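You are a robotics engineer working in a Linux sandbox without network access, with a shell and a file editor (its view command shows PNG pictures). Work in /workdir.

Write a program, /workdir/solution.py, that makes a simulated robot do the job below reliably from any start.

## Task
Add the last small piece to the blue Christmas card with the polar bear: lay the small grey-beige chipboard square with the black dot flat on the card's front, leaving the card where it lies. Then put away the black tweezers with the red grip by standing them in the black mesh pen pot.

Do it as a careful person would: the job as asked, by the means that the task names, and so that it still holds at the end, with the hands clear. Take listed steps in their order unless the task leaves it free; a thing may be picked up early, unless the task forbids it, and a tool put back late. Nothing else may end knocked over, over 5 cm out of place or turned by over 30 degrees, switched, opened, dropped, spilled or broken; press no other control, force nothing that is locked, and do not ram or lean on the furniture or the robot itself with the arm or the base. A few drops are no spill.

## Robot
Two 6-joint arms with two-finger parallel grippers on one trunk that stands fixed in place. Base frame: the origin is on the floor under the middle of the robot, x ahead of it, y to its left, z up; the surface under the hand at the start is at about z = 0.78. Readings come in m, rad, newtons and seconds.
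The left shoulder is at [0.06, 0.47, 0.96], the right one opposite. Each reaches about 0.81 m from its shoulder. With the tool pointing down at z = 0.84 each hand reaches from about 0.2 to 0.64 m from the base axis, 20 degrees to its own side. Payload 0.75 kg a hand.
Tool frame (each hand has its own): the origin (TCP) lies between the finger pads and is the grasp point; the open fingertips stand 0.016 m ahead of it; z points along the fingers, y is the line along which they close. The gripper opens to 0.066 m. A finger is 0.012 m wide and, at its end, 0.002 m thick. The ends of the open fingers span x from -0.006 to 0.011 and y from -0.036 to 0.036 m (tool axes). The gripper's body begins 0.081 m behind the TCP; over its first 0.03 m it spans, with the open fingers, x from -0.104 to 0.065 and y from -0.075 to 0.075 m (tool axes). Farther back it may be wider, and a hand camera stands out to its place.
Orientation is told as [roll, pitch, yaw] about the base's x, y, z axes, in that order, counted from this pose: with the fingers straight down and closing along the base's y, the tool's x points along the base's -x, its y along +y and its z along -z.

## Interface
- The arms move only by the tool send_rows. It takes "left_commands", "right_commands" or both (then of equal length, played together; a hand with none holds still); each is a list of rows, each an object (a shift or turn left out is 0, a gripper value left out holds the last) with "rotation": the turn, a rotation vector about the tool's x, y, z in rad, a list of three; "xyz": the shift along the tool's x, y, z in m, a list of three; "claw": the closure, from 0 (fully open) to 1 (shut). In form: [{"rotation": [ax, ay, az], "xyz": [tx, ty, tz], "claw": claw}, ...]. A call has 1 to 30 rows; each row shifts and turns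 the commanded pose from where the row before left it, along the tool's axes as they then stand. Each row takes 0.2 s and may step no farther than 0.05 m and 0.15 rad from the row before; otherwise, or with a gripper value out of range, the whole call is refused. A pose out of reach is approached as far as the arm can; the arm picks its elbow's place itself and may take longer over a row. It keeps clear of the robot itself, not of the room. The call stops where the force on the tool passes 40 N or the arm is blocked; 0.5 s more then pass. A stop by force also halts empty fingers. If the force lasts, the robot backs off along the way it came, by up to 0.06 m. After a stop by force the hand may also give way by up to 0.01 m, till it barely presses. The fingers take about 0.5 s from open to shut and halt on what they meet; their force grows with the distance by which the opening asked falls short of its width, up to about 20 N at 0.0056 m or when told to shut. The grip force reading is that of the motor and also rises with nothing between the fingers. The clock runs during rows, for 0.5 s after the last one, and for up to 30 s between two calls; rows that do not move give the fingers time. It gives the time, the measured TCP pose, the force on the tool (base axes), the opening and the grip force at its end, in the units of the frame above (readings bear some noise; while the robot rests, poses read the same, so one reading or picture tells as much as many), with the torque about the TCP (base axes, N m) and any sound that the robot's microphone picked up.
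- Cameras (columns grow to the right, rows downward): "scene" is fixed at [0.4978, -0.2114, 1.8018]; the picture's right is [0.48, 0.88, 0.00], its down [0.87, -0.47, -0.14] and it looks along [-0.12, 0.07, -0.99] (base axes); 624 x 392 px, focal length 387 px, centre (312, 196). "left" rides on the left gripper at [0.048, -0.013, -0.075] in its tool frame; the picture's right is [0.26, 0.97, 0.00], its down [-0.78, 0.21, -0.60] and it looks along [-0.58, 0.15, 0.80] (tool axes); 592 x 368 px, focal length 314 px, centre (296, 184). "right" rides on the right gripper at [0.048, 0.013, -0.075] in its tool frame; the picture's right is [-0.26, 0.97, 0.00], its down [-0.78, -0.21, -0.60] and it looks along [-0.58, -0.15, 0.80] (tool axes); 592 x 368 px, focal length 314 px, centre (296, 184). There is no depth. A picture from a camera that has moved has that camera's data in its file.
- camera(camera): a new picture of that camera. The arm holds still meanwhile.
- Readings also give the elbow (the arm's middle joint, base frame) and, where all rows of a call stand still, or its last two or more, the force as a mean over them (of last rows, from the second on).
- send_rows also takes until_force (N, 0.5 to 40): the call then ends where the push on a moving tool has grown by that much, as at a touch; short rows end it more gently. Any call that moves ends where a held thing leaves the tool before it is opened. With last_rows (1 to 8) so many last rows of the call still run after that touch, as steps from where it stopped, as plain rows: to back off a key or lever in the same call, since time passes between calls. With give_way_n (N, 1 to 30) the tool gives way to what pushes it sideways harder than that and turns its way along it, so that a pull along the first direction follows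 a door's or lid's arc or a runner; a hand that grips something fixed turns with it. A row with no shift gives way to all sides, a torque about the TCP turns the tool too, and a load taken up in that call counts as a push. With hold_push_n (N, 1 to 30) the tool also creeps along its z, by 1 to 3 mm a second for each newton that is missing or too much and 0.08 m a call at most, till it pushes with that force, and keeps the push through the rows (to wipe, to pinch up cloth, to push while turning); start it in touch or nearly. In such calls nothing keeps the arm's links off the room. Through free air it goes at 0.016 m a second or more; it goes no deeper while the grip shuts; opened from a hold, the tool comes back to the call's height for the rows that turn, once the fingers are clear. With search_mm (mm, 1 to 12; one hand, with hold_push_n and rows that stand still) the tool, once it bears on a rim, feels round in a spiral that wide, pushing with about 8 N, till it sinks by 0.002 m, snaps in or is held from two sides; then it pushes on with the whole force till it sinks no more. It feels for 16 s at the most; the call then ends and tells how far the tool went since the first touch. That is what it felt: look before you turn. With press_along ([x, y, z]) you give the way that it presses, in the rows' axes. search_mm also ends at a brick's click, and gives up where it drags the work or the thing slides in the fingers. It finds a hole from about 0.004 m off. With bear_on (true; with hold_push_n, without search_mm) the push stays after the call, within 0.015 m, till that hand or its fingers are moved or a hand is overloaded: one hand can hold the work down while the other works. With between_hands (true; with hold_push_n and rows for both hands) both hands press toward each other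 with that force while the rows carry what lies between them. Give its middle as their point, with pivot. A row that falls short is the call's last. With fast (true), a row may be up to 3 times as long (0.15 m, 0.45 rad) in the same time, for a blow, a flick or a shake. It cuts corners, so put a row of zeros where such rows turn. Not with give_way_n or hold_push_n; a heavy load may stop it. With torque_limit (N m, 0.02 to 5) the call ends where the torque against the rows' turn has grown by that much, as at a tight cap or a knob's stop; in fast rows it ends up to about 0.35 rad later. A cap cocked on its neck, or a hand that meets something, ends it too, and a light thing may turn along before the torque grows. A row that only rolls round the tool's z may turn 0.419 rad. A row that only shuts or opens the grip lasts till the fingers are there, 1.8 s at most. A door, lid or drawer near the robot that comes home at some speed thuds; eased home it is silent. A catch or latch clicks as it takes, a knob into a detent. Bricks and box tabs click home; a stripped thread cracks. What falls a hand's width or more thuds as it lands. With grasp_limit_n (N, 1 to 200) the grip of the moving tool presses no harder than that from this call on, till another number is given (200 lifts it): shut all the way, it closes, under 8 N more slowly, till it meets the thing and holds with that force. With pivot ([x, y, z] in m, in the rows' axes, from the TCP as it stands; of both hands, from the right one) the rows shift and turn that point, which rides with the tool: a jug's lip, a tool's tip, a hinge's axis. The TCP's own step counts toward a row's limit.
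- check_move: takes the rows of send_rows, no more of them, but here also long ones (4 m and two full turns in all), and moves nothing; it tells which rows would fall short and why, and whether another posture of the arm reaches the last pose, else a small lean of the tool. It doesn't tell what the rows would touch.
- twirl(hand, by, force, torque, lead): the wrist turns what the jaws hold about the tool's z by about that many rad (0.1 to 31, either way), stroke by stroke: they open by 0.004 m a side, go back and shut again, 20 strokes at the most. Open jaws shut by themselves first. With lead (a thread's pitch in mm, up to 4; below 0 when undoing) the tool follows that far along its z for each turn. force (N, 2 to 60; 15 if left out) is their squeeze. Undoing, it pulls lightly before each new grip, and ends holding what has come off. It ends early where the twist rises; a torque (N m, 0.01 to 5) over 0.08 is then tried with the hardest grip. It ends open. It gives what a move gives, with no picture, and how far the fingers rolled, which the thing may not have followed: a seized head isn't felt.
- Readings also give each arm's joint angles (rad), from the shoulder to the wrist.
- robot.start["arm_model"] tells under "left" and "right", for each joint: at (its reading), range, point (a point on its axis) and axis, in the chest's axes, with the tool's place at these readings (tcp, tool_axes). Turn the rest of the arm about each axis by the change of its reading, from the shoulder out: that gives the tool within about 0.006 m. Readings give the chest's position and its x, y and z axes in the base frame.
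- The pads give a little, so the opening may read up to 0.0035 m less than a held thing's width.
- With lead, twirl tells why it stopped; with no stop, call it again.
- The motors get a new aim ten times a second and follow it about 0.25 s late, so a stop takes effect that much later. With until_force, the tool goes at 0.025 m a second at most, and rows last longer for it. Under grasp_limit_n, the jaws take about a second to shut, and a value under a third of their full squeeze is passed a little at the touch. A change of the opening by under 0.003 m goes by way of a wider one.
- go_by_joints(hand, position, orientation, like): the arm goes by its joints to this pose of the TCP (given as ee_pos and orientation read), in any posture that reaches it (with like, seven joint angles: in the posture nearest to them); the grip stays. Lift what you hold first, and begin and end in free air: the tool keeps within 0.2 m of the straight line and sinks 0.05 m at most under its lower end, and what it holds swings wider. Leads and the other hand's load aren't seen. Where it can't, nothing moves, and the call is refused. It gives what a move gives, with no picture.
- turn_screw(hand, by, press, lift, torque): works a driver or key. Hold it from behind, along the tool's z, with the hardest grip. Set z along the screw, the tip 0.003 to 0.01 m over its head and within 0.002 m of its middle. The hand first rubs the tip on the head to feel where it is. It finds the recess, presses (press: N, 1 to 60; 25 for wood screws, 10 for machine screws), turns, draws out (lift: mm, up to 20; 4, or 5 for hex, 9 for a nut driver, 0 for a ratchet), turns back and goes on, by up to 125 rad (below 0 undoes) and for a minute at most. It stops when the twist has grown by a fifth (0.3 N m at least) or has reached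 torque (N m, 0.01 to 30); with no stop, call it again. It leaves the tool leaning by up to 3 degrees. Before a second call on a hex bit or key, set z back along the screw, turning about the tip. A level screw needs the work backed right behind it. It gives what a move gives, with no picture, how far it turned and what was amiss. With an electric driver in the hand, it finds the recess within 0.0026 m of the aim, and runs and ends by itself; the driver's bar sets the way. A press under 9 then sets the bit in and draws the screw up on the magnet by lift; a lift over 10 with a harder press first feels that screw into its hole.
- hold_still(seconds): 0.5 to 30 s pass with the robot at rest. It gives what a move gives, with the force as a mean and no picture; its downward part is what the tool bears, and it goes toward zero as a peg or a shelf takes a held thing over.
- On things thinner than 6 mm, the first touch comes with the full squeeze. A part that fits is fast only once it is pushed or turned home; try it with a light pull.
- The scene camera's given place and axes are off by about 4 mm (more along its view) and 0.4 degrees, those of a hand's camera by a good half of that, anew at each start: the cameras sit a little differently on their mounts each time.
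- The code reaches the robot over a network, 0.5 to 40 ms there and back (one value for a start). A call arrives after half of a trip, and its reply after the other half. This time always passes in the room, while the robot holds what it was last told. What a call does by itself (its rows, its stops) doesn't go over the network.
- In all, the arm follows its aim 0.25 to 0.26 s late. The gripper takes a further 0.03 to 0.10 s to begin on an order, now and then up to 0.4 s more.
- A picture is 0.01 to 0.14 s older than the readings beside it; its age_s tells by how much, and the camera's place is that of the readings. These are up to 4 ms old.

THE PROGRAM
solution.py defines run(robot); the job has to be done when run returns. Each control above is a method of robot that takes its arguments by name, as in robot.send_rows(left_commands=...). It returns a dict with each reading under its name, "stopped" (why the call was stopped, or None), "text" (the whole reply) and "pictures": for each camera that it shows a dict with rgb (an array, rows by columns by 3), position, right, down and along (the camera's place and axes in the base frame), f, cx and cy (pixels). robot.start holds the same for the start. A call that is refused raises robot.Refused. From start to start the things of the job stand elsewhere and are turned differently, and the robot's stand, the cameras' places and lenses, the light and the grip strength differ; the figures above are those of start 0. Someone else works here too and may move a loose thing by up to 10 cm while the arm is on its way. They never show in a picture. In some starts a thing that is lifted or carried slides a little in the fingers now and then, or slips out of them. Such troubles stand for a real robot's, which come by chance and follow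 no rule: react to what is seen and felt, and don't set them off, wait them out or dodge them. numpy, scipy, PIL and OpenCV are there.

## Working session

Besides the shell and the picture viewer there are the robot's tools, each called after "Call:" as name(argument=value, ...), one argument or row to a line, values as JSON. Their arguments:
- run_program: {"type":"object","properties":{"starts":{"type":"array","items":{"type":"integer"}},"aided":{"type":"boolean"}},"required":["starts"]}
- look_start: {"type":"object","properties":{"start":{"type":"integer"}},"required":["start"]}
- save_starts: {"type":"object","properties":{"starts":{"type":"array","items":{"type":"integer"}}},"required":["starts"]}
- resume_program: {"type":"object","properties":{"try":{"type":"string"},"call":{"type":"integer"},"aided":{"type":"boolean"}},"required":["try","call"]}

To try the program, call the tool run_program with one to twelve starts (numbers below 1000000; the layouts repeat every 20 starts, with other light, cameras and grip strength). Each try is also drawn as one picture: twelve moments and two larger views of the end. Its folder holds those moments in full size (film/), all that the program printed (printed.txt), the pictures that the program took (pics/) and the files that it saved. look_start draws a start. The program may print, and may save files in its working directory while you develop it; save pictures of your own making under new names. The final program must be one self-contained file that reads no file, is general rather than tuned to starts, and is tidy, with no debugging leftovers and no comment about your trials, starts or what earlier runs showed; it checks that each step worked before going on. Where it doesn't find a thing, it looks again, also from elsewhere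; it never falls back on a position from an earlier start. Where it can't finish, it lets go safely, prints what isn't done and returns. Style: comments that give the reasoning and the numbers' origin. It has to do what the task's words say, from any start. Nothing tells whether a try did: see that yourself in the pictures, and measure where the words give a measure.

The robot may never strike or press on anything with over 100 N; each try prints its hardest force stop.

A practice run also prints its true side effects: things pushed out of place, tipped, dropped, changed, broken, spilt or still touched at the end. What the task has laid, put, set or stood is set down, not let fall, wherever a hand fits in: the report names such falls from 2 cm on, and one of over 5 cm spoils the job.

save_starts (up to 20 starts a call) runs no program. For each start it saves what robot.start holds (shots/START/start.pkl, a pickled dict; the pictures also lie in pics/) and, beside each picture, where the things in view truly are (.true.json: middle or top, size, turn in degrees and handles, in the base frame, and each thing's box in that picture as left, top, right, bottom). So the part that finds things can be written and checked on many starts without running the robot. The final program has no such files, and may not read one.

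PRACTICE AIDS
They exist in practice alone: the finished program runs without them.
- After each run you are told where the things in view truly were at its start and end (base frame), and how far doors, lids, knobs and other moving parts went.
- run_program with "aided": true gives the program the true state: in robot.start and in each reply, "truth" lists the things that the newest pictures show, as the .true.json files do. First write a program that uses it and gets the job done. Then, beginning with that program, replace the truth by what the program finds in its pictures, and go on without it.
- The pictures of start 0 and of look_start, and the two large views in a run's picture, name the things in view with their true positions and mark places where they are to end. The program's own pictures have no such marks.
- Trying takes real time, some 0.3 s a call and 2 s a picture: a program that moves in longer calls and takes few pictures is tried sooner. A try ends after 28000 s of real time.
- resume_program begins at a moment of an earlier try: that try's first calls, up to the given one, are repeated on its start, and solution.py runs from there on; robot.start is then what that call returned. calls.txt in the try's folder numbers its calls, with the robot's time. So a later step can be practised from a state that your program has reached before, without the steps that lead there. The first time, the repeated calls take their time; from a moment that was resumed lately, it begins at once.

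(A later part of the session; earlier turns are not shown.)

```bash
cd /workdir; wc -l src/*; cat src/d_job.py
```

```text
  119 src/a_head.py
  387 src/b_see.py
  326 src/c_arm.py
  490 src/d_job.py
   28 src/z_awk.py
   67 src/z_dev.py
   33 src/z_exp.py
   24 src/z_hover.py
   16 src/z_probe.py
    8 src/z_res.py
 1498 total


# ---------------------------------------------------------------- choosing poses

# How a thing is taken: with what opening, how far above the surface, with what squeezes one after
# the other (N), and the widths that tell that it is held. The views are where the hand looks from,
# from the grasp pose in tool axes: far enough apart to level it by.
Grasp = namedtuple("Grasp", "name finder opening height forces widths views")
# 7 mm to spare on each side of the board, and a squeeze light enough not to buckle it.
SQUARE = Grasp("the square", find_square, 0.05, 0.0, [10], (0.029, 0.04),
               np.array([[0.03, 0, -0.10], [0, 0, -0.055]]))
# The tweezers lie among other things: the fingers open only 5 mm wider a side than the handle,
# pass over bits of paper as they shut, slowly at first, and keep farther back while wide open.
TWEEZERS = Grasp("the tweezers", find_tweezers, 0.025, 0.0007, [4, 8], (0.004, 0.02),
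                 np.array([[0.04, 0, -0.13], [0.025, 0, -0.075]]))

CARRY_HEIGHT = 0.018                    # of the square: over the card's bow, yet hardly a fall
HALFWAY = UP * 0.032                    # from the tweezers' stand to where the fingertips are over the rim
OVER_POT = UP * (POT_HEIGHT + 0.015)    # and to where the points clear the rim by 25 mm
SIDE_TURNS = np.arange(0, 360, 90) * DEG
ALL_TURNS = np.arange(0, 360, 15) * DEG


def touching(place, axes, opening=0.0):
    """The TCP's position when the fingertips stand on a level surface, either side of this place."""
    corners = np.array([TIP_NEAR, TIP_FAR]) @ axes.T
    # An upright finger stands on its whole end, a leaning one on its lower corner.
    weights = np.exp(-corners[:, 2] / 0.003)
    # The finger's outer side stands out 2 mm beyond its inner face, and is as much wider.
    lowest = corners[:, 2].min() - abs(axes[2, 1]) * opening / 2 - 0.002 * np.abs(axes[2, :2]).sum()
    return place - np.r_[weights @ corners[:, :2] / weights.sum(), lowest]


def backed_off(position, axes):
    """The place back along the fingers from which the hand is clear of everything on the table."""
    return position + axes[:, 2] * max(0.0, SAFE_Z - position[2]) / axes[2, 2]


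def hand_points(position, axes, opening):
    """Points on the fingers' edges and on the front of the gripper's body, whose size is given."""
    body = np.mgrid[-0.104:0.065:8j, -0.075:0.075:7j, -0.081:-0.081:1j].reshape(3, -1).T
    back = np.linspace(0, 0.1, 26)[:, None]
    # The fingers' far side, which the camera cannot see, is taken to flare like the near one.
    edges = np.vstack([TIP_NEAR + back * EDGE_NEAR, TIP_FAR + back * [EDGE_FAR[0], *EDGE_NEAR[1:]]])
    return position + np.vstack([body] + [on_finger(edges, side, opening) for side in (-1, 1)]) @ axes.T


def clearance(points, pot):
    """The gap between the pot's wall and the nearest of these points."""
    if pot is None:
        return np.inf
    gaps = [abs(level_distance(points, pot.place) - POT_RADIUS), points[:, 2] - pot.place[2] - POT_HEIGHT]
    return np.hypot(*np.maximum(gaps, 0)).min()


def strain(arm, position, axes, offsets, pot=None):
    """The cost of a pose: it grows as the elbow straightens and the wrist rolls.

    It is infinite if the pose, or one at these offsets from it, is out of reach or near the pot.
    The last 2 cm of reach (the elbow under 0.72) and the last 7 degrees of the wrist's bend cost
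    much, since the errors of the readings may use them up.
    """
    for offset in np.vstack([heading(arm.bearing(position)) * 0.004, offsets]):
        if (not arm.reaches(position + offset, axes)
                or clearance(hand_points(position + offset, axes, FULL_OPENING), pot) < 0.01):
            return np.inf
    joints = arm.joints_for(position, axes)
    stretch = np.maximum([0.9, 0.72] - joints[ELBOW], 0) @ [0.6, 2.0]
    cramp = 8 * max(7 * DEG - np.abs(arm.model.limits[WRIST] - joints[WRIST]).min(), 0)
    return stretch + cramp + 0.15 * abs(joints[3]) + 0.1 * joints[5] ** 2


def easiest_yaw(arm, thing, pitch, turns, pot):
    """The cost and the hand's yaw for holding the square here, out of these turns from its sides."""
    def cost(turn):
        axes = hand_axes(thing.yaw + turn, pitch)
        position = touching(thing.place, axes)
        # A stretched arm cannot carry the square on a level.
        stretched = arm.joints_for(position, axes)[ELBOW] < STRETCHED + 0.06
        askew = abs(wrapped(turn, 90 * DEG))
        return askew + 0.6 * stretched + strain(arm, position, axes, axes @ SQUARE.views[0], pot)
    return min((cost(turn), thing.yaw + turn) for turn in turns)


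def plan_square(arms, square, goal, pot):
    """The arm, yaw and pitch for taking the square so that it can be laid at the goal; or None.

    The hand may lean to reach farther, by the same angle at both ends so that the square stays flat.
    """
    best, plan = np.inf, None
    for pitch, arm in product(np.array([0, 10, 20, 28, 35]) * DEG, arms):
        cost, yaw = easiest_yaw(arm, square, pitch, SIDE_TURNS, pot)
        if pitch + cost < best:
            cost += pitch + easiest_yaw(arm, goal, pitch, ALL_TURNS, pot)[0]
            if cost < best:
                best, plan = cost, (arm, yaw, pitch)
    return plan


def goal_on(card):
    return Thing(on_thing(card, LAY_PLACE + UP * CARD_TOP), card.yaw)


def handover_place(scene):
    """A patch of bare wood midway between the arms, where one can lay the square for the other."""
    points, tones = scene.plan(TABLE_Z, 0.004, (0.38, 0.0), 0.14)
    room = cv2.distanceTransform(np.pad(np.uint8(is_wood(tones)), 1), cv2.DIST_L2, 3)[1:-1, 1:-1] * 0.004
    if room.max() < 0.04:
        raise Setback("no arm reaches both the square and the card")
    return Thing(points[peak((room >= 0.04) - np.abs(points[..., 1]))], 0.0)


def plan_tweezers(arms, ways, pot):
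    """The arm, the way round and the hand's axes for taking the tweezers; rather the first way.

    The more the fingers lean along the tweezers, the less the hand has to swing to stand them
    up; at 45 degrees its camera is only 15 mm over the table. To reach far and to keep off what
    lies beyond, the hand also rolls and yaws outward. The roll is small, or the outer finger
    would pass over the 9 mm high handle; the yaw just turns the tweezers as the grip shuts.
    """
    options = []
    angles = np.array(list(product(range(42, 9, -8), range(-16, 17, 4), range(-44, 45, 4)))) * DEG
    for arm, way, (pitch, roll, skew) in product(arms, ways, angles):
        outward = np.sin(arm.bearing(way.place) - way.yaw)
        cost = 10 * (skew - 5 * DEG * outward) ** 2 + 15 * (roll - 10 * DEG * outward) ** 2 - 2 * pitch
        cost += (way is not ways[0]) + 5 * level_distance(pot.place, arm.shoulder)
        options.append((cost, arm, way, (way.yaw + skew, pitch, roll)))
    best, plan = np.inf, None
    for cost, arm, way, turns in sorted(options, key=lambda option: option[0]):
        if cost >= best:
            break
        axes = hand_axes(*turns)
        cost += strain(arm, touching(way.place, axes), axes, TWEEZERS.views @ axes.T, pot)
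        if cost < best:
            best, plan = cost, (arm, way, axes)
    if plan is None:
        raise Setback("no hand can get at the tweezers")
    return plan


def vantage(axes):
    """From the tweezers' stand to just beyond the pot, where the fingers hide little of it."""
    return OVER_POT + 0.05 * heading(hand_yaw(axes))


def plan_standing(arm, ends, pot):
    """The hand's axes, and its offset from the pot's foot, for standing the tweezers in the pot.

    Their two ends are given in tool axes. They lean away from the hand, toward the side of the rim
    that they will rest on. The flaring fingers go as deep as they fit with 4 mm to spare, about
    3 cm, which brings the points to 1 cm from the pot's floor.
    """
    tail, points = ends
    along = (points - tail) / np.linalg.norm(points - tail)
    axes = Rotation.align_vectors(hand_axes(0.0, 22 * DEG).T[[2, 1]], [along, [0, 1, 0]], [1000, 1])[0]
    axes = axes.as_matrix()
    # The tweezers' back, which faces the rim, is 4 mm from their middle line.
    back = np.linspace(tail, points, 25) @ axes.T - [0.004, 0, 0]
    parts = pot.place + np.vstack([hand_points(0, axes, 0.021), back])
    spots = np.mgrid[-0.02:0.021:0.001, 0:1, 0.005:0.042:0.002].reshape(3, -1).T + UP * POT_FLOOR
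    inside = max(spots - axes @ points,
                 key=lambda offset: min(clearance(parts + offset, pot), 0.004) - 0.02 * offset[2])

    # The hand passes within 7 cm round the pot; 1 cm more allows for an error in the pot's place.
    farthest = OVER_POT + 0.01 * UP + 0.08 * heading(arm.bearing(pot.place))

    def cost(turn):
        # The hand rather stays on the side of the pot that it comes from.
        detour = abs(wrapped(hand_yaw(turn @ axes) - direction(arm.pose[0] - pot.place)))
        return 0.3 * detour + strain(arm, pot.place + turn @ inside, turn @ axes, farthest)

    turn = min(rotation(ALL_TURNS[:, None] * UP), key=cost)
    if cost(turn) == np.inf:
        raise Setback("the pot is out of reach")
    return turn @ axes, turn @ inside


# ---------------------------------------------------------------- taking hold

def found_again(grasp, view, thing, within):
    seen = grasp.finder(view, thing)
    if seen is None or level_distance(seen.place, thing.place) > within:
        raise Setback(f"the hand does not see {grasp.name} at the same place as before")
    return seen


def close_in(arm, grasp, thing, axes):
    """Come up to a thing, and level the hand by two views on the way. Gives the thing's place then."""
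    far, near = grasp.views @ axes.T
    arm.move(backed_off(touching(thing.place, axes) + far, axes), axes, within=0.02)
    arm.move(touching(thing.place, axes, grasp.opening) + far, axes)
    first = arm.look()
    # In these slanting views a tilt of 6 degrees shifts a thing by 4 cm.
    thing = found_again(grasp, first, thing, 0.06)
    arm.move(touching(thing.place, axes, grasp.opening) + near, axes)
    second = arm.look()
    second = arm.level(first, second, (thing.place, found_again(grasp, second, thing, 0.02).place))
    return found_again(grasp, second, thing, 0.06)


def straddle(arm, grasp, thing, axes):
    """Stand the fingertips on the surface either side of a thing. Gives the thing's place then."""
    def stand():
        return touching(thing.place + along * heading(hand_yaw(axes)), axes, opening)

    def in_place(lengthwise, crosswise):
        miss = (arm.pose[0] - stand()) @ rotation(UP * hand_yaw(axes))
        return abs(miss[0]) < lengthwise and abs(miss[1]) < crosswise

    # Set askew, a fingertip (2 cm long at the thing's top) needs more room.
    opening = grasp.opening + 0.02 * abs(np.tan(wrapped(hand_yaw(axes) - thing.yaw, 90 * DEG)))
    along, other_spots, seen_rise = 0.0, [0.009, -0.009], arm.rise
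    arm.set_opening(opening)
    for _ in range(4):
        for _ in range(3):
            arm.move(stand() + UP * 0.013, axes, speed=0.08, within=0.002)
            thing = found_again(grasp, arm.look(), thing, 0.022)
            if in_place(0.003, 0.0015):
                break
        felt_rise = arm.rise - arm.touch_down(stand(), axes, 0.003)
        if felt_rise < seen_rise - 0.005 and other_spots:
            # The pictures give the height to 2 mm, so a finger has met something that lies alongside.
            along, opening = other_spots.pop(0), opening - 0.0031
            arm.set_opening(opening)
            continue
        # The touch tells the hand's height better than the pictures did, and so the thing's place.
        arm.rise = felt_rise
        with suppress(Setback):
            thing = found_again(grasp, arm.look(), thing, 0.022)
        if in_place(0.0065, 0.0035):
            break
    return thing


def check_held(arm, grasp):
    if not grasp.widths[0] < arm.opening < grasp.widths[1]:
        raise Setback(f"the fingers are {arm.opening * 1000:.0f} mm apart and do not hold {grasp.name}")


# ---------------------------------------------------------------- the job

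class Job:
    def __init__(self, robot):
        self.robot = robot
        self.arms = [Arm(robot, "left"), Arm(robot, "right")]
        self.wood = wood_tone(robot.start["pictures"]["scene"])
        self.pot = None
        self.taken_from = {}    # for an arm that has gripped something: its read pose there

    # ---- finding

    def scene(self):
        return View(self.robot.camera(camera="scene")["pictures"]["scene"], self.wood)

    def find(self, finder, name, scene):
        """Find a thing in the fixed camera's picture, or else look round with each hand."""
        thing = finder(scene) or finder(self.scene())
        for arm in self.arms:
            for inward in (20 * DEG, 55 * DEG):
                if thing is None:
                    yaw = -inward * np.sign(arm.shoulder[1])
                    arm.move(arm.shoulder + heading(yaw) * 0.36 + UP * 0.05, hand_axes(yaw), within=0.02)
                    thing = finder(arm.look())
            self.park(arm)
        if thing is None:
            raise Setback(f"no camera shows {name}")
        return thing

    # ---- handling

    def park(self, arm):
        """Draw the hand back along its fingers and rest it where it hides none of the work."""
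        position, axes = arm.pose
        rest = arm.shoulder + [0.19, 0.05 * np.sign(arm.shoulder[1]), 0.14]
        if position[2] < SAFE_Z - 0.01:
            arm.move(backed_off(position, axes), axes, within=0.02)
        arm.forget_level()
        if np.linalg.norm(position - rest) > 0.03:
            arm.move(rest, hand_axes(0.0), within=0.02)

    def take(self, arm, grasp, thing, axes_for):
        """Grip a thing that the fixed camera has found. Gives where it lies between the fingers."""
        thing = close_in(arm, grasp, thing, axes_for(thing))
        axes = axes_for(thing)
        thing = straddle(arm, grasp, thing, axes)
        arm.lift_off(grasp.height)
        self.taken_from[arm] = arm.read_pose
        for force in grasp.forces:
            arm.grip(force)
        check_held(arm, grasp)
        return Thing(thing.place, hand_yaw(axes))

    def carry(self, arm, position, axes, speed=0.12):
        """Take what the hand holds straight to a pose, or over the pot if that is in the way."""
        start, start_axes = arm.pose
        turn = rotation_vector(axes @ start_axes.T)
        way = [(start + (position - start) * share, rotation(turn * share) @ start_axes)
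               for share in np.linspace(0, 1, 25)]
        if min(clearance(hand_points(*pose, arm.opening), self.pot) for pose in way) < 0.01:
            for point, point_axes in (way[0], way[-1]):
                arm.move(backed_off(point, point_axes), point_axes, speed, within=0.02)
        arm.move(position, axes, speed)

    def set_down(self, arm, position, axes):
        """Feel for the surface, ease off so that the opening fingers drag nothing, and let go."""
        arm.move(position + UP * 0.007, axes, speed=0.05)
        arm.touch_down(position, axes, 0.0025)
        arm.shift(UP * 0.001, speed=0.02)
        arm.set_opening(arm.opening + 0.009)
        del self.taken_from[arm]
        arm.shift(UP * 0.015, speed=0.05)

    def clear_hands(self):
        """Put back whatever a hand still holds, and park both arms with open fingers."""
        for arm in self.arms:
            if arm in self.taken_from and arm.grip(*SQUARE.forces) > TWEEZERS.widths[0]:
                position, axes = self.taken_from[arm]
                arm.forget_level()
                if self.pot and level_distance(arm.pose[0], self.pot.place) < POT_RADIUS:
                    arm.move(np.r_[arm.pose[0][:2], SAFE_Z + 0.05], arm.pose[1], within=0.02)
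                if arm.pose[0][2] > position[2] + 2 * CARRY_HEIGHT:
                    arm.move(backed_off(position, axes), axes, within=0.02)
                self.carry(arm, position + UP * CARRY_HEIGHT, axes)
                self.set_down(arm, position, axes)
            self.taken_from.pop(arm, None)
            if arm.opening < 0.016:
                # Nearly shut fingers may have a thing hooked between them: straight up frees it.
                arm.set_opening(0.02)
                arm.shift(UP * 0.003, speed=0.03)
                arm.set_opening(0.032)
                arm.shift(UP * 0.025, speed=0.03)
            self.park(arm)
            if arm.opening < 0.06:
                arm.set_opening(FULL_OPENING)

    # ---- the two steps

    def place_square(self):
        scene = self.scene()
        square = self.find(find_square, SQUARE.name, scene)
        card = self.find(find_card, "the card", scene)
        self.pot = find_pot(scene)
        plan = plan_square(self.arms, square, goal_on(card), self.pot)
        goal = goal_on(card) if plan else handover_place(scene)
        arm, yaw, pitch = plan or plan_square(self.arms, square, goal, self.pot) or (None,) * 3
        if arm is None:
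            raise Setback("the square is out of reach")
        self.take(arm, SQUARE, square, lambda seen: hand_axes(yaw + wrapped(seen.yaw - yaw, 90 * DEG), pitch))
        arm.shift(UP * (CARRY_HEIGHT + CARD_TOP), speed=0.05)
        for _ in range(4):
            check_held(arm, SQUARE)
            axes = hand_axes(easiest_yaw(arm, goal, pitch, ALL_TURNS, self.pot)[1], pitch)
            self.carry(arm, touching(goal.place, axes) + UP * CARRY_HEIGHT, axes)
            if plan is None:
                self.set_down(arm, touching(goal.place, axes), axes)
                raise Setback("the square has to change hands")
            seen = find_card(arm.look(), card)
            if seen is None:
                raise Setback("the card is no longer under the hand")
            card, before, goal = seen, goal, goal_on(seen)
            if level_distance(goal.place, before.place) < 0.015:
                break
        else:
            raise Setback("the card shows at another place each time")
        check_held(arm, SQUARE)
        self.set_down(arm, touching(goal.place, axes), axes)
        arm.set_opening(FULL_OPENING)
        arm.move(touching(goal.place, axes) + axes @ SQUARE.views[0], axes)
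        view = arm.look()
        square, card = find_square(view), find_card(view, card)
        if not (square and card and level_distance(square.place, goal_on(card).place) < 0.015):
            raise Setback("the square does not lie at its place on the card")

    def draw_out(self, arm, yaw):
        """Lift the tweezers, which lay at this yaw, out from between the things on either side.

        Swinging the hand upright about its wrist takes them back along their own line and tips
        them up. The wrist rises by the 9 cm that their points would sink in that swing.
        """
        arm.shift(UP * CARRY_HEIGHT, speed=0.08, within=0.02)
        check_held(arm, TWEEZERS)
        position, axes = arm.pose
        swing = rotation(heading(yaw + np.pi / 2) * 42 * DEG)
        wrist = arm.wrist + UP * 0.09 - heading(arm.bearing(arm.wrist)) * 0.003
        swung = wrist + swing @ (position - arm.wrist)
        # The gripper's body stands out 0.13 m from the TCP, and must not swing low by the pot.
        has_room = level_distance([position, swung], self.pot.place).min() > 0.18
        if has_room and arm.reaches(swung, swing @ axes):
            arm.move(swung, swing @ axes, speed=0.12, within=0.02)
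        else:
            arm.move(backed_off(position, axes), axes, speed=0.12, within=0.02)
        arm.forget_level()

    def enter_pot(self, arm, ends):
        """Sight the pot from beside it, dip the tweezers in halfway, and sight it again from there.

        Gives the plan for standing them in it where it is now.
        """
        for from_high in (False, True) * 3:
            axes, inside = plan_standing(arm, ends, self.pot)
            if from_high:
                # From here the picture takes in the 10 cm by which the pot may have been moved.
                yaw = arm.bearing(self.pot.place)
                arm.move(self.pot.place + 0.27 * UP - 0.04 * heading(yaw), hand_axes(yaw), within=0.015)
            else:
                # The hand has its full height before the tweezers come within 3 cm of the pot.
                above = self.pot.place + inside + OVER_POT
                via = above + 0.07 * heading(direction(arm.pose[0] - above))
                arm.move(self.pot.place + inside + vantage(axes), axes, within=0.015, via=via)
            seen = find_rim(arm.look(), self.pot, 0.12)
            if seen is None:
                continue
            if level_distance(seen.place, self.pot.place) > 0.02:
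                axes, inside = plan_standing(arm, ends, seen)
            self.pot = seen
            check_held(arm, TWEEZERS)
            # They go in 8 mm farther from the rim than they will stand, so that there is room all round.
            entry = self.pot.place + inside + 0.008 * heading(hand_yaw(axes))
            arm.move(entry + HALFWAY, axes, speed=0.12, within=0.01, via=entry + OVER_POT)
            seen = find_rim(arm.look(), self.pot, 0.03)
            if seen:
                self.pot = seen
                return axes, inside
            arm.move(entry + OVER_POT, axes, within=0.015)
        raise Setback("the hand does not see the pot")

    def leave_in_pot(self, arm, axes, inside):
        """Lower the tweezers onto the pot's floor, let go of them, and see that they stay there."""
        del self.taken_from[arm]
        low = self.pot.place + inside
        arm.move(low, axes, speed=0.07, within=0.012)
        arm.set_opening(arm.opening + 0.007)
        arm.move(low + OVER_POT, axes, speed=0.06, within=0.02)
        arm.set_opening(FULL_OPENING)
        # Edge on, the pad hardly shows; then the hand looks again from the side nearer its shoulder.
        for aside in (0.0, 0.05 * np.sign((arm.shoulder - low) @ axes[:, 1])):
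            arm.move(low + vantage(axes) + aside * axes[:, 1], axes, within=0.02)
            view = arm.look()
            if shows_in_pot(view, find_rim(view, self.pot, 0.03) or self.pot):
                return
        raise Setback("the hand does not see the tweezers in the pot")

    def stow_tweezers(self):
        scene = self.scene()
        self.pot = self.find(find_pot, "the pot", scene)
        if shows_in_pot(scene, self.pot):
            return
        square, card = find_square(scene), find_card(scene)
        if square and card and level_distance(square.place, card.place) > CARD_HALF[1] - SQUARE_HALF[1]:
            self.place_square()
            raise Setback("the square had left its place and is laid anew")
        tweezers = self.find(find_tweezers, TWEEZERS.name, scene)
        turned = Thing(on_thing(tweezers, [2 * PAD[0], 0, 0]), tweezers.yaw + np.pi)
        arm, tweezers, _ = plan_tweezers(self.arms, [tweezers, turned], self.pot)
        held = self.take(arm, TWEEZERS, tweezers, lambda seen: plan_tweezers([arm], [seen], self.pot)[2])
        position, axes = arm.pose
        ends = (on_thing(held, ENDS) - position) @ axes
        self.draw_out(arm, tweezers.yaw)
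        self.leave_in_pot(arm, *self.enter_pot(arm, ends))

    def attempt(self, step):
        """Try a step until it works, each time from a new look at the table. Tells whether it did."""
        for _ in range(ATTEMPTS):
            try:
                step()
                return True
            except (Setback, self.robot.Refused) as why:
                print("Setback:", why)
            self.tidy_up()
        return False

    def tidy_up(self):
        for _ in range(ATTEMPTS):
            with suppress(Setback, self.robot.Refused):
                return self.clear_hands()


ATTEMPTS = 8


def run(robot):
    job = Job(robot)
    job.tidy_up()
    if not job.attempt(job.place_square):
        print("Not done: the square is not on the card, and the tweezers are not put away.")
        return
    job.tidy_up()
    if not job.attempt(job.stow_tweezers):
        print("Not done: the tweezers are not seen in the pot. The square is on the card.")
    job.tidy_up()
```

```bash
cd /workdir; cat src/a_head.py src/c_arm.py
```

```text
"""Lay the chipboard square on the Christmas card, then stand the tweezers in the pen pot.

The fixed camera tells roughly where things are. The arm's readings are degrees off, so
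before a grasp the hand finds its true tilt and height from two pictures of the table's
texture, and from then on it steers by its own camera. Each thing is looked at again just
before it is touched, and each step is checked and, if need be, done again.

Lengths are in metres and angles in radians, in the base frame unless told otherwise.
"""
import copy
from collections import namedtuple
from contextlib import suppress
from itertools import product

import cv2
import numpy as np
from scipy.ndimage import gaussian_filter, gaussian_filter1d
from scipy.optimize import least_squares
from scipy.spatial.transform import Rotation

DEG = np.pi / 180
UP = np.array([0.0, 0.0, 1.0])

# The room. The table's height is given; the cutting mat on it is 6 mm thick.
TABLE_Z = 0.780
MAT_Z = 0.786
SAFE_Z = 0.93       # with the TCP this high, the fingers pass 3 cm over the pot, the tallest thing
# Middle and half size of the part of the table that the arms can get to.
WORK_MIDDLE = (0.54, -0.05)
WORK_HALF = (0.32, 0.58)

# The things' shapes, measured in rectified close-up pictures.
SQUARE_HALF = np.array([0.0165, 0.018])
SQUARE_TOP = 0.001
DOT_PLACE = np.array([0.0, 0.0045, 0.0])    # from the square's middle
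DOT_RADIUS = 0.009
CARD_HALF = np.array([0.0695, 0.0535])      # the card's x runs from its fold to the greeting
CARD_TOP = 0.005                            # its raised middle panel
STAMP_X = -0.0125                           # the dark blue frame round the bear
STAMP_HALF = np.array([0.0235, 0.0195])
# The ribbon bow reaches to (-3, -9) mm on the card; here the square lies flat beside it.
LAY_PLACE = np.array([-0.014, 0.011, 0.0])
# On the tweezers, with x along them, from the surface under the spot to grip. That spot is
# on the red pad at their middle, where they are too broad to roll over between the fingers.
PAD = np.array([0.002, 0.0, 0.0125])
PAD_AREA = np.pi * 0.0145 * 0.007
ENDS = np.array([[-0.057, 0.0, 0.005], [0.063, 0.0, 0.005]])
POT_RADIUS = 0.039                          # middle of the rim's wire
POT_HEIGHT = 0.098
POT_FLOOR = 0.003

# The hand, in tool axes, with y counted outward from a finger's inner face: the two corners
# of a fingertip and the edges that run back from them, triangulated with the hand's camera.
TIP_NEAR = np.array([0.0092, 0.0, 0.016])
TIP_FAR = np.array([-0.0012, 0.0, 0.016])
EDGE_NEAR = np.array([0.178, 0.507, -1.0])
EDGE_FAR = np.array([-0.359, 0.098, -1.0])
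FULL_OPENING = 0.066

# A thing's middle at the height of the surface that it lies on, and its turn about z.
Thing = namedtuple("Thing", "place yaw")


class Setback(Exception):
    """A step did not go as it should; the message tells what was seen or felt."""


# ---------------------------------------------------------------- geometry

def rotation(vector):
    return Rotation.from_rotvec(vector).as_matrix()


def rotation_vector(matrix):
    return Rotation.from_matrix(matrix).as_rotvec()


def heading(angle):
    """Level unit vectors at these angles from the x axis."""
    return np.stack([np.cos(angle), np.sin(angle), np.zeros_like(angle)], -1)


def direction(vector):
    return np.arctan2(vector[1], vector[0])


def circle(count):
    return heading(np.linspace(0, 2 * np.pi, count, endpoint=False))


def wrapped(angle, period=2 * np.pi):
    return (angle + period / 2) % period - period / 2


def level_distance(a, b):
    return np.linalg.norm((np.asarray(a) - b)[..., :2], axis=-1)


def on_thing(thing, points):
    """Points given in a thing's own axes, in the base frame."""
    return thing.place + np.asarray(points) @ rotation(UP * thing.yaw).T


def rectangle(half, count):
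    """Points along a rectangle's sides, clear of its corners, and their outward normals."""
    normals = np.repeat(circle(4), count, axis=0)
    along = np.tile(np.linspace(-0.8, 0.8, count), 4)[:, None] * np.cross(UP, normals)
    return (normals + along) * [*half, 0], normals


def hand_axes(yaw, pitch=0.0, roll=0.0):
    """Tool axes with the fingers down, then swung toward yaw by pitch and to its left by roll."""
    return Rotation.from_euler("ZXY", [yaw, roll, -pitch]).as_matrix() @ np.diag([-1.0, 1.0, -1.0])


def hand_yaw(axes):
    return np.arctan2(-axes[0, 1], axes[1, 1])


# ---------------------------------------------------------------- the arm

JOINTS = [0, 1, 3, 4, 5, 6]     # the readings have a seventh entry that does not move
SHOULDER, ELBOW, WRIST = 1, 2, 4
STRETCHED = 0.95                # the elbow's angle under which friction can stop a move, see in_turns


class Kinematics:
    """One arm: a waist, a shoulder and an elbow, then a wrist whose three axes meet in a point."""

    def __init__(self, start, side):
        model = start["arm_model"][side]
        chest, chest_axes = np.array(start["chest position"]), np.array(start["chest axes"])
        self.points = np.array(model["point"])[JOINTS] @ chest_axes + chest
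        self.axes = np.array(model["axis"])[JOINTS] @ chest_axes
        self.tcp = model["tcp"] @ chest_axes + chest
        self.tool = Rotation.from_matrix((model["tool_axes"] @ chest_axes).T).as_matrix()
        # From here on the model is told for all joints at zero.
        self.tcp, self.tool, self.points, self.axes = self.chain(-np.array(model["at"])[JOINTS])
        self.limits = np.array(model["range"])[JOINTS] + [0.03, -0.03]
        # A nearly straight elbow makes friction read as a large force, a nearly straight wrist
        # spins its two rolls, and a fully bent one brings the gripper up to the forearm.
        self.limits[ELBOW, 0] = 0.52
        self.limits[WRIST] = 0.25, 2.03

    def chain(self, joints):
        """The TCP, the tool's axes, and a point on each joint's axis with that axis."""
        turn, shift, points, axes = np.eye(3), np.zeros(3), [], []
        for point, axis, step in zip(self.points, self.axes, rotation(self.axes * joints[:, None])):
            points.append(turn @ point + shift)
            axes.append(turn @ axis)
            turn, shift = turn @ step, shift + turn @ (point - step @ point)
        return turn @ self.tcp + shift, turn @ self.tool, np.array(points), np.array(axes)

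    def forward(self, joints):
        return self.chain(joints)[:2]

    def inverse(self, position, axes):
        """The joints for a pose, elbow up and wrist bent down; stretched if it is too far."""
        shoulder, elbow, wrist = self.points[[1, 2, 4]]
        aim = position + axes @ self.tool.T @ (wrist - self.tcp) - shoulder
        upper, fore = (complex(link[0], link[2]) for link in (elbow - shoulder, wrist - elbow))
        span = complex(np.hypot(*aim[:2]), aim[2])
        cosine = (abs(span) ** 2 - abs(upper) ** 2 - abs(fore) ** 2) / (2 * abs(upper * fore))
        bend = np.angle(fore / upper) + np.arccos(np.clip(cosine, -1, 1))
        dip = np.angle((upper + fore * np.exp(-1j * bend)) / span)
        return self.with_wrist([np.arctan2(aim[1], aim[0]) * np.sign(self.axes[0, 2]), dip, bend], axes)

    def with_wrist(self, joints, axes):
        """The first three of these joints, and the wrist's three that give the tool these axes."""
        joints = np.r_[joints[:3], 0, 0, 0]
        basis = np.column_stack([self.axes[3], self.axes[4], np.cross(self.axes[3], self.axes[4])])
        rest = self.tool @ self.forward(joints)[1].T @ axes @ self.tool.T
        joints[3:] = Rotation.from_matrix(basis.T @ rest @ basis).as_euler("XYX")
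        joints[5] *= np.sign(self.axes[3] @ self.axes[5])
        return joints

    def allows(self, joints):
        return bool(np.all((joints > self.limits[:, 0]) & (joints < self.limits[:, 1])))

    def in_turns(self, path):
        """The path, with shoulder and elbow taking turns where the arm is stretched.

        When they turn against each other their friction reads as up to 24 N over the sine of the
        arm's bend, which nears the 40 N of a force stop from an elbow angle of 0.95 down. The joint
        that raises the hand goes first. A repeated row is a pause that lets the two slacken.
        """
        stretched = np.flatnonzero(path[:, ELBOW] < STRETCHED)
        if len(stretched) == 0:
            return path
        first, last = max(stretched[0] - 1, 0), stretched[-1] + 1
        part = path[first:last + 1]
        done = np.r_[0, np.cumsum(np.linalg.norm(np.diff(part, axis=0), axis=1) + 1e-9)]
        change = part[-1] - part[0]
        legs = part[0] + change * done[:, None] / done[-1]
        axes = [self.forward(joints)[1] for joints in part]
        if change[SHOULDER] * change[ELBOW] < 0:
            lowering = np.arange(6) == (SHOULDER if change[SHOULDER] > 0 else ELBOW)
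            legs = np.vstack([np.where(lowering, part[0], legs), np.where(lowering, legs, legs[-1])])
            axes += axes[-1:] * len(part)
        legs = np.array(list(map(self.with_wrist, legs, axes)))
        legs[:, WRIST] = np.clip(legs[:, WRIST], *self.limits[WRIST])
        return np.vstack([path[:first + 1], legs, path[last + 1:]])

    def lag(self, joints):
        """How far each joint's command is from the joint: by sag, and either way by friction.

        The figures are fitted to the readings; both grow with the lever that the weight has.
        """
        tcp, _, points, axes = self.chain(joints)
        outward = np.cross(axes[1], UP)
        arm, forearm = (points[4] - points[1]) @ outward - 0.45, (tcp - points[2]) @ outward - 0.3
        sag = [0, -0.017 - 0.05 * arm, -0.006 - 0.056 * forearm, -0.001, -0.001, 0]
        friction = [0.0026, 0.02 + 0.03 * arm, 0.008, 0.0036, 0.005, 0.0033]
        return np.array(sag), np.array(friction)


def on_finger(points, side, opening):
    """Points of a finger in tool axes; side is the sign of that finger's y."""
    return (np.asarray(points) + [0, opening / 2, 0]) * [1, side, 1]


def camera_mount(view, opening):
    """Where the hand's camera truly sits, from the fingertips' outline in a view in tool axes."""
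    corners = np.array([TIP_NEAR + 0.018 * EDGE_NEAR, TIP_NEAR, TIP_FAR, TIP_FAR + 0.015 * EDGE_FAR])
    shares = np.linspace(0.15, 0.85, 10)[:, None]
    edge = np.vstack([a + (b - a) * shares for a, b in zip(corners, corners[1:])])
    points = np.vstack([on_finger(edge, side, opening) for side in (-1, 1)])
    along = np.gradient(view.project(points).reshape(2, 3, -1, 2), axis=2)
    normals = (along[..., ::-1] * [1, -1] * np.reshape([1, -1], (2, 1, 1, 1))).reshape(-1, 2)
    normals /= np.linalg.norm(normals, axis=1, keepdims=True)

    def outline(shift):
        pixels = view.project(points - shift)
        return pixels, pixels + normals

    light = np.exp(view.tones[..., LIGHT])
    shifts = np.mgrid[-8:9, -8:9, -8:9].reshape(3, -1).T * 0.001
    pixels = outline(shifts[:, None])[0]
    score = capped(np.log(sample(light, pixels + 3 * normals) / sample(light, pixels - 3 * normals)), 0.7)
    shift, share = fit_outline(light, outline, shifts[score.sum(1).argmax()], np.full(3, 0.003))
    return view.position + shift, share


class Arm:
    """One arm with its camera. Poses in and out are true ones, as far as they are known."""

    def __init__(self, robot, side):
        self.robot, self.side, self.reply = robot, side, robot.start
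        self.model = Kinematics(robot.start, side)
        self.shoulder = self.model.points[1]
        self.twist, self.rise = np.eye(3), 0.0      # from the read pose to the true one
        # At rest the shoulder and the elbow hang this much under their command.
        self.command = self.joints + [0, -0.009, -0.006, 0, 0, 0]
        self.adrift = False                         # whether a stop has left the command unknown
        self.learnt_lag = np.zeros((2, 6))          # beyond the model's, turning back and forth
        picture = robot.start["pictures"][side]
        self.wood = wood_tone(picture)
        position, axes = self.read_pose
        self.given_mount = View(picture, self.wood).moved(position, axes.T, -position)
        self.mount, self.mount_quality = camera_mount(self.given_mount, self.opening)

    @property
    def read_pose(self):
        turn = Rotation.from_euler("xyz", self.reply[self.side + "_orientation"]).as_matrix()
        return np.array(self.reply[self.side + "_ee_pos"]), turn @ hand_axes(0.0)

    @property
    def pose(self):
        position, axes = self.read_pose
        return position + UP * self.rise, self.twist @ axes

    @property
    def joints(self):
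        return self.model.inverse(*self.read_pose)

    @property
    def wrist(self):
        return self.model.chain(self.joints)[2][WRIST] + UP * self.rise

    @property
    def opening(self):
        return self.reply[self.side + "_width"]

    def joints_for(self, position, axes):
        return self.model.inverse(position - UP * self.rise, self.twist.T @ axes)

    def reaches(self, position, axes):
        return self.model.allows(self.joints_for(position, axes))

    def bearing(self, place):
        return direction(place - self.shoulder)

    # ---- moving

    def send(self, commands, claw=None, **options):
        """Play joint commands as rows, one each."""
        for first in range(0, len(commands), 30):
            rows = []
            for command in commands[first:first + 30]:
                (p0, r0), (p1, r1) = self.model.forward(self.command), self.model.forward(command)
                rows.append({"xyz": (r0.T @ (p1 - p0)).tolist(),
                             "rotation": rotation_vector(r0.T @ r1).tolist(),
                             **({} if claw is None else {"claw": claw})})
                self.command = command
            self.reply = self.robot.send_rows(**{self.side + "_commands": rows}, **options)
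            if self.reply["stopped"] or (claw is None and "out of reach" in self.reply["text"]):
                self.command, self.adrift = self.joints, True
                raise Setback(self.reply["stopped"] or f"the {self.side} arm fell short")

    def path(self, position, axes, speed, via=None, eased=True):
        """Joints along the straight line to a pose, one set a row; an arc if that is out of reach.

        With via, the hand first takes on its new axes on the way to that point.
        """
        lead = [self.joints] if via is None else self.path(via, axes, speed, eased=False)
        start, goal = lead[-1], self.joints_for(position, axes)
        if not self.model.allows(goal):
            raise Setback(f"the {self.side} hand cannot reach {np.round(position, 3)}")
        begin, end = self.model.forward(start)[0], self.model.forward(goal)[0]
        # A row takes 0.2 s; the joints may turn 3 rad for each metre of that speed.
        length = max(np.linalg.norm(end - begin), np.linalg.norm(goal - start) / 3)
        count = int(length / (0.2 * speed)) + 1
        # The last row's way is spread over three, so that the arm does not swing on.
        shares = (np.r_[1:count, [count - 0.45, count - 0.15] * eased, count] / count)[:, None]
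        arc = start + (goal - start) * shares
        line = np.array([self.model.inverse(point, self.model.forward(joints)[1])
                         for point, joints in zip(begin + (end - begin) * shares, arc)])
        path = np.vstack([start, line if self.model.allows(line) else arc])
        return np.vstack([lead, self.model.in_turns(path)[1:]])

    def follow(self, path):
        """Lead each joint by its lag, the way that it turns. Gives the ways that they last turned."""
        ways, last_ways, commands = np.zeros(6), np.zeros(6), [self.command]
        anchor = path[0]
        for before, joints in zip(path, path[1:]):
            if not (joints - before)[[SHOULDER, ELBOW]].any():
                ways[[SHOULDER, ELBOW]] = 0
            # Less than a step of the encoders (1.5 mrad) is not worth crossing the friction for.
            turning = np.abs(joints - anchor) > 0.001
            ways = np.where(turning, np.sign(joints - anchor), ways)
            anchor, last_ways = np.where(turning, joints, anchor), np.where(turning, ways, last_ways)
            sag, friction = self.model.lag(joints)
            learnt = self.learnt_lag.mean(0) + ways * np.diff(self.learnt_lag, axis=0)[0] / 2
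            command = joints + sag + ways * friction + learnt
            (p0, r0), (p1, r1) = self.model.forward(commands[-1]), self.model.forward(command)
            size = max(np.linalg.norm(p1 - p0) / 0.047, np.linalg.norm(rotation_vector(r0.T @ r1)) / 0.14)
            commands += list(np.linspace(commands[-1], command, int(size) + 2)[1:])
        self.send(commands[1:])
        return last_ways

    def move(self, position, axes, speed=0.18, within=0.004, via=None):
        """Go through free air to a pose, and correct until the readings are this close to it."""
        for _ in range(4):
            path, via = self.path(position, axes, speed, via), None
            ways = self.follow(path)
            short = path[-1] - self.joints
            if self.adrift:
                # The arm sags after a stop; where the next move ends tells what the command is.
                self.command, self.adrift = self.command - short, False
            else:
                self.learnt_lag += 0.6 * np.clip(short, -0.008, 0.008) * [ways < 0, ways > 0]
                self.learnt_lag = np.clip(self.learnt_lag, -0.025, 0.025)
            if np.linalg.norm(self.pose[0] - position) < within:
                return
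        if np.linalg.norm(self.pose[0] - position) > within + 0.006:
            raise Setback(f"the {self.side} hand is held up on its way")

    def shift(self, offset, **options):
        position, axes = self.pose
        self.move(position + offset, axes, **options)

    def touch_down(self, position, axes, press):
        """Lower onto a surface expected at this pose, until the hand stays `press` above its aim.

        The force readings are mostly friction, but the soft arm is a spring of under 1 N a mm.
        Gives how far above the expected height the hand has stopped.
        """
        for depth in np.arange(press + 0.001, press + 0.012, 0.002):
            self.follow(self.path(position - UP * depth, axes, 0.02))
            above = self.pose[0][2] - position[2]
            if above + depth > press:
                # Left like this, the joints would creep on and pin the fingers to the table.
                neutral = self.joints + self.model.lag(self.joints)[0] + self.learnt_lag.mean(0)
                self.send(np.linspace(self.command, neutral, 4)[1:3])
                return self.pose[0][2] - position[2]
        raise Setback("no surface was felt where it was seen")

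    def lift_off(self, height):
        """Raise the fingertips by a millimetre or so. Only the wrist moves that finely."""
        goal = self.pose[0][2] + height
        tcp, _, points, axes = self.model.chain(self.joints)
        levers = np.cross(axes, tcp - points)[:, 2] * (np.arange(6) > ELBOW)
        for _ in range(8):
            if self.pose[0][2] >= goal:
                break
            self.send([self.command + 0.0007 * levers / (levers @ levers)])

    def set_opening(self, opening, **options):
        self.send([self.command] * 2, float(np.clip(1 - opening / FULL_OPENING, 0, 1)), **options)

    def grip(self, force):
        """Shut the fingers with this force, wait until they stand, and give their opening."""
        for _ in range(5):
            before = self.opening
            self.set_opening(0.0, grasp_limit_n=force)
            if abs(before - self.opening) < 0.0004:
                break
        return self.opening

    # ---- looking

    def look(self):
        """A view from the hand with the fingers blanked out; view.hand is the hand's pose then."""
        view = View(self.robot.camera(camera=self.side)["pictures"][self.side], self.wood)
        axes = view.axes @ self.given_mount.axes.T
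        position = view.position - axes @ self.given_mount.position
        if self.mount_quality < 0.95 and self.opening > 0.06:
            again = camera_mount(view.moved(position, axes.T, -position), self.opening)
            if again[1] > self.mount_quality:
                self.mount, self.mount_quality = again
        view.position = position + axes @ self.mount
        blade = [TIP_NEAR, TIP_FAR, TIP_NEAR + 0.065 * EDGE_NEAR, TIP_FAR + 0.085 * EDGE_FAR,
                 [-0.02, 0.07, -0.05]]
        root = [[0.016, 0.024, -0.029], [0.016, 0.09, -0.029], [-0.02, 0.07, -0.05]]
        for part, side in product((blade, root), (-1, 1)):
            view.hide(position + on_finger(part, side, self.opening) @ axes.T)
        view = view.moved(position, self.twist, UP * self.rise)
        view.hand = position + UP * self.rise, self.twist @ axes
        return view

    def level(self, first, second, places):
        """Correct the hand's pose from two views and a thing's place in each; gives the second anew."""
        position, axes = second.hand
        turn, rise = level_error((first, second), (first.hand[0], position), places)
        if np.linalg.norm(rotation_vector(turn @ self.twist)) > 12 * DEG or abs(self.rise + rise) > 0.02:
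            raise Setback("the pictures give no likely tilt and height of the hand")
        self.twist, self.rise = turn @ self.twist, self.rise + rise
        view = second.moved(position, turn, UP * rise)
        view.hand = position + UP * rise, turn @ axes
        return view

    def forget_level(self):
        """The correction holds only near the posture in which it was found."""
        self.twist, self.rise = np.eye(3), 0.0
```

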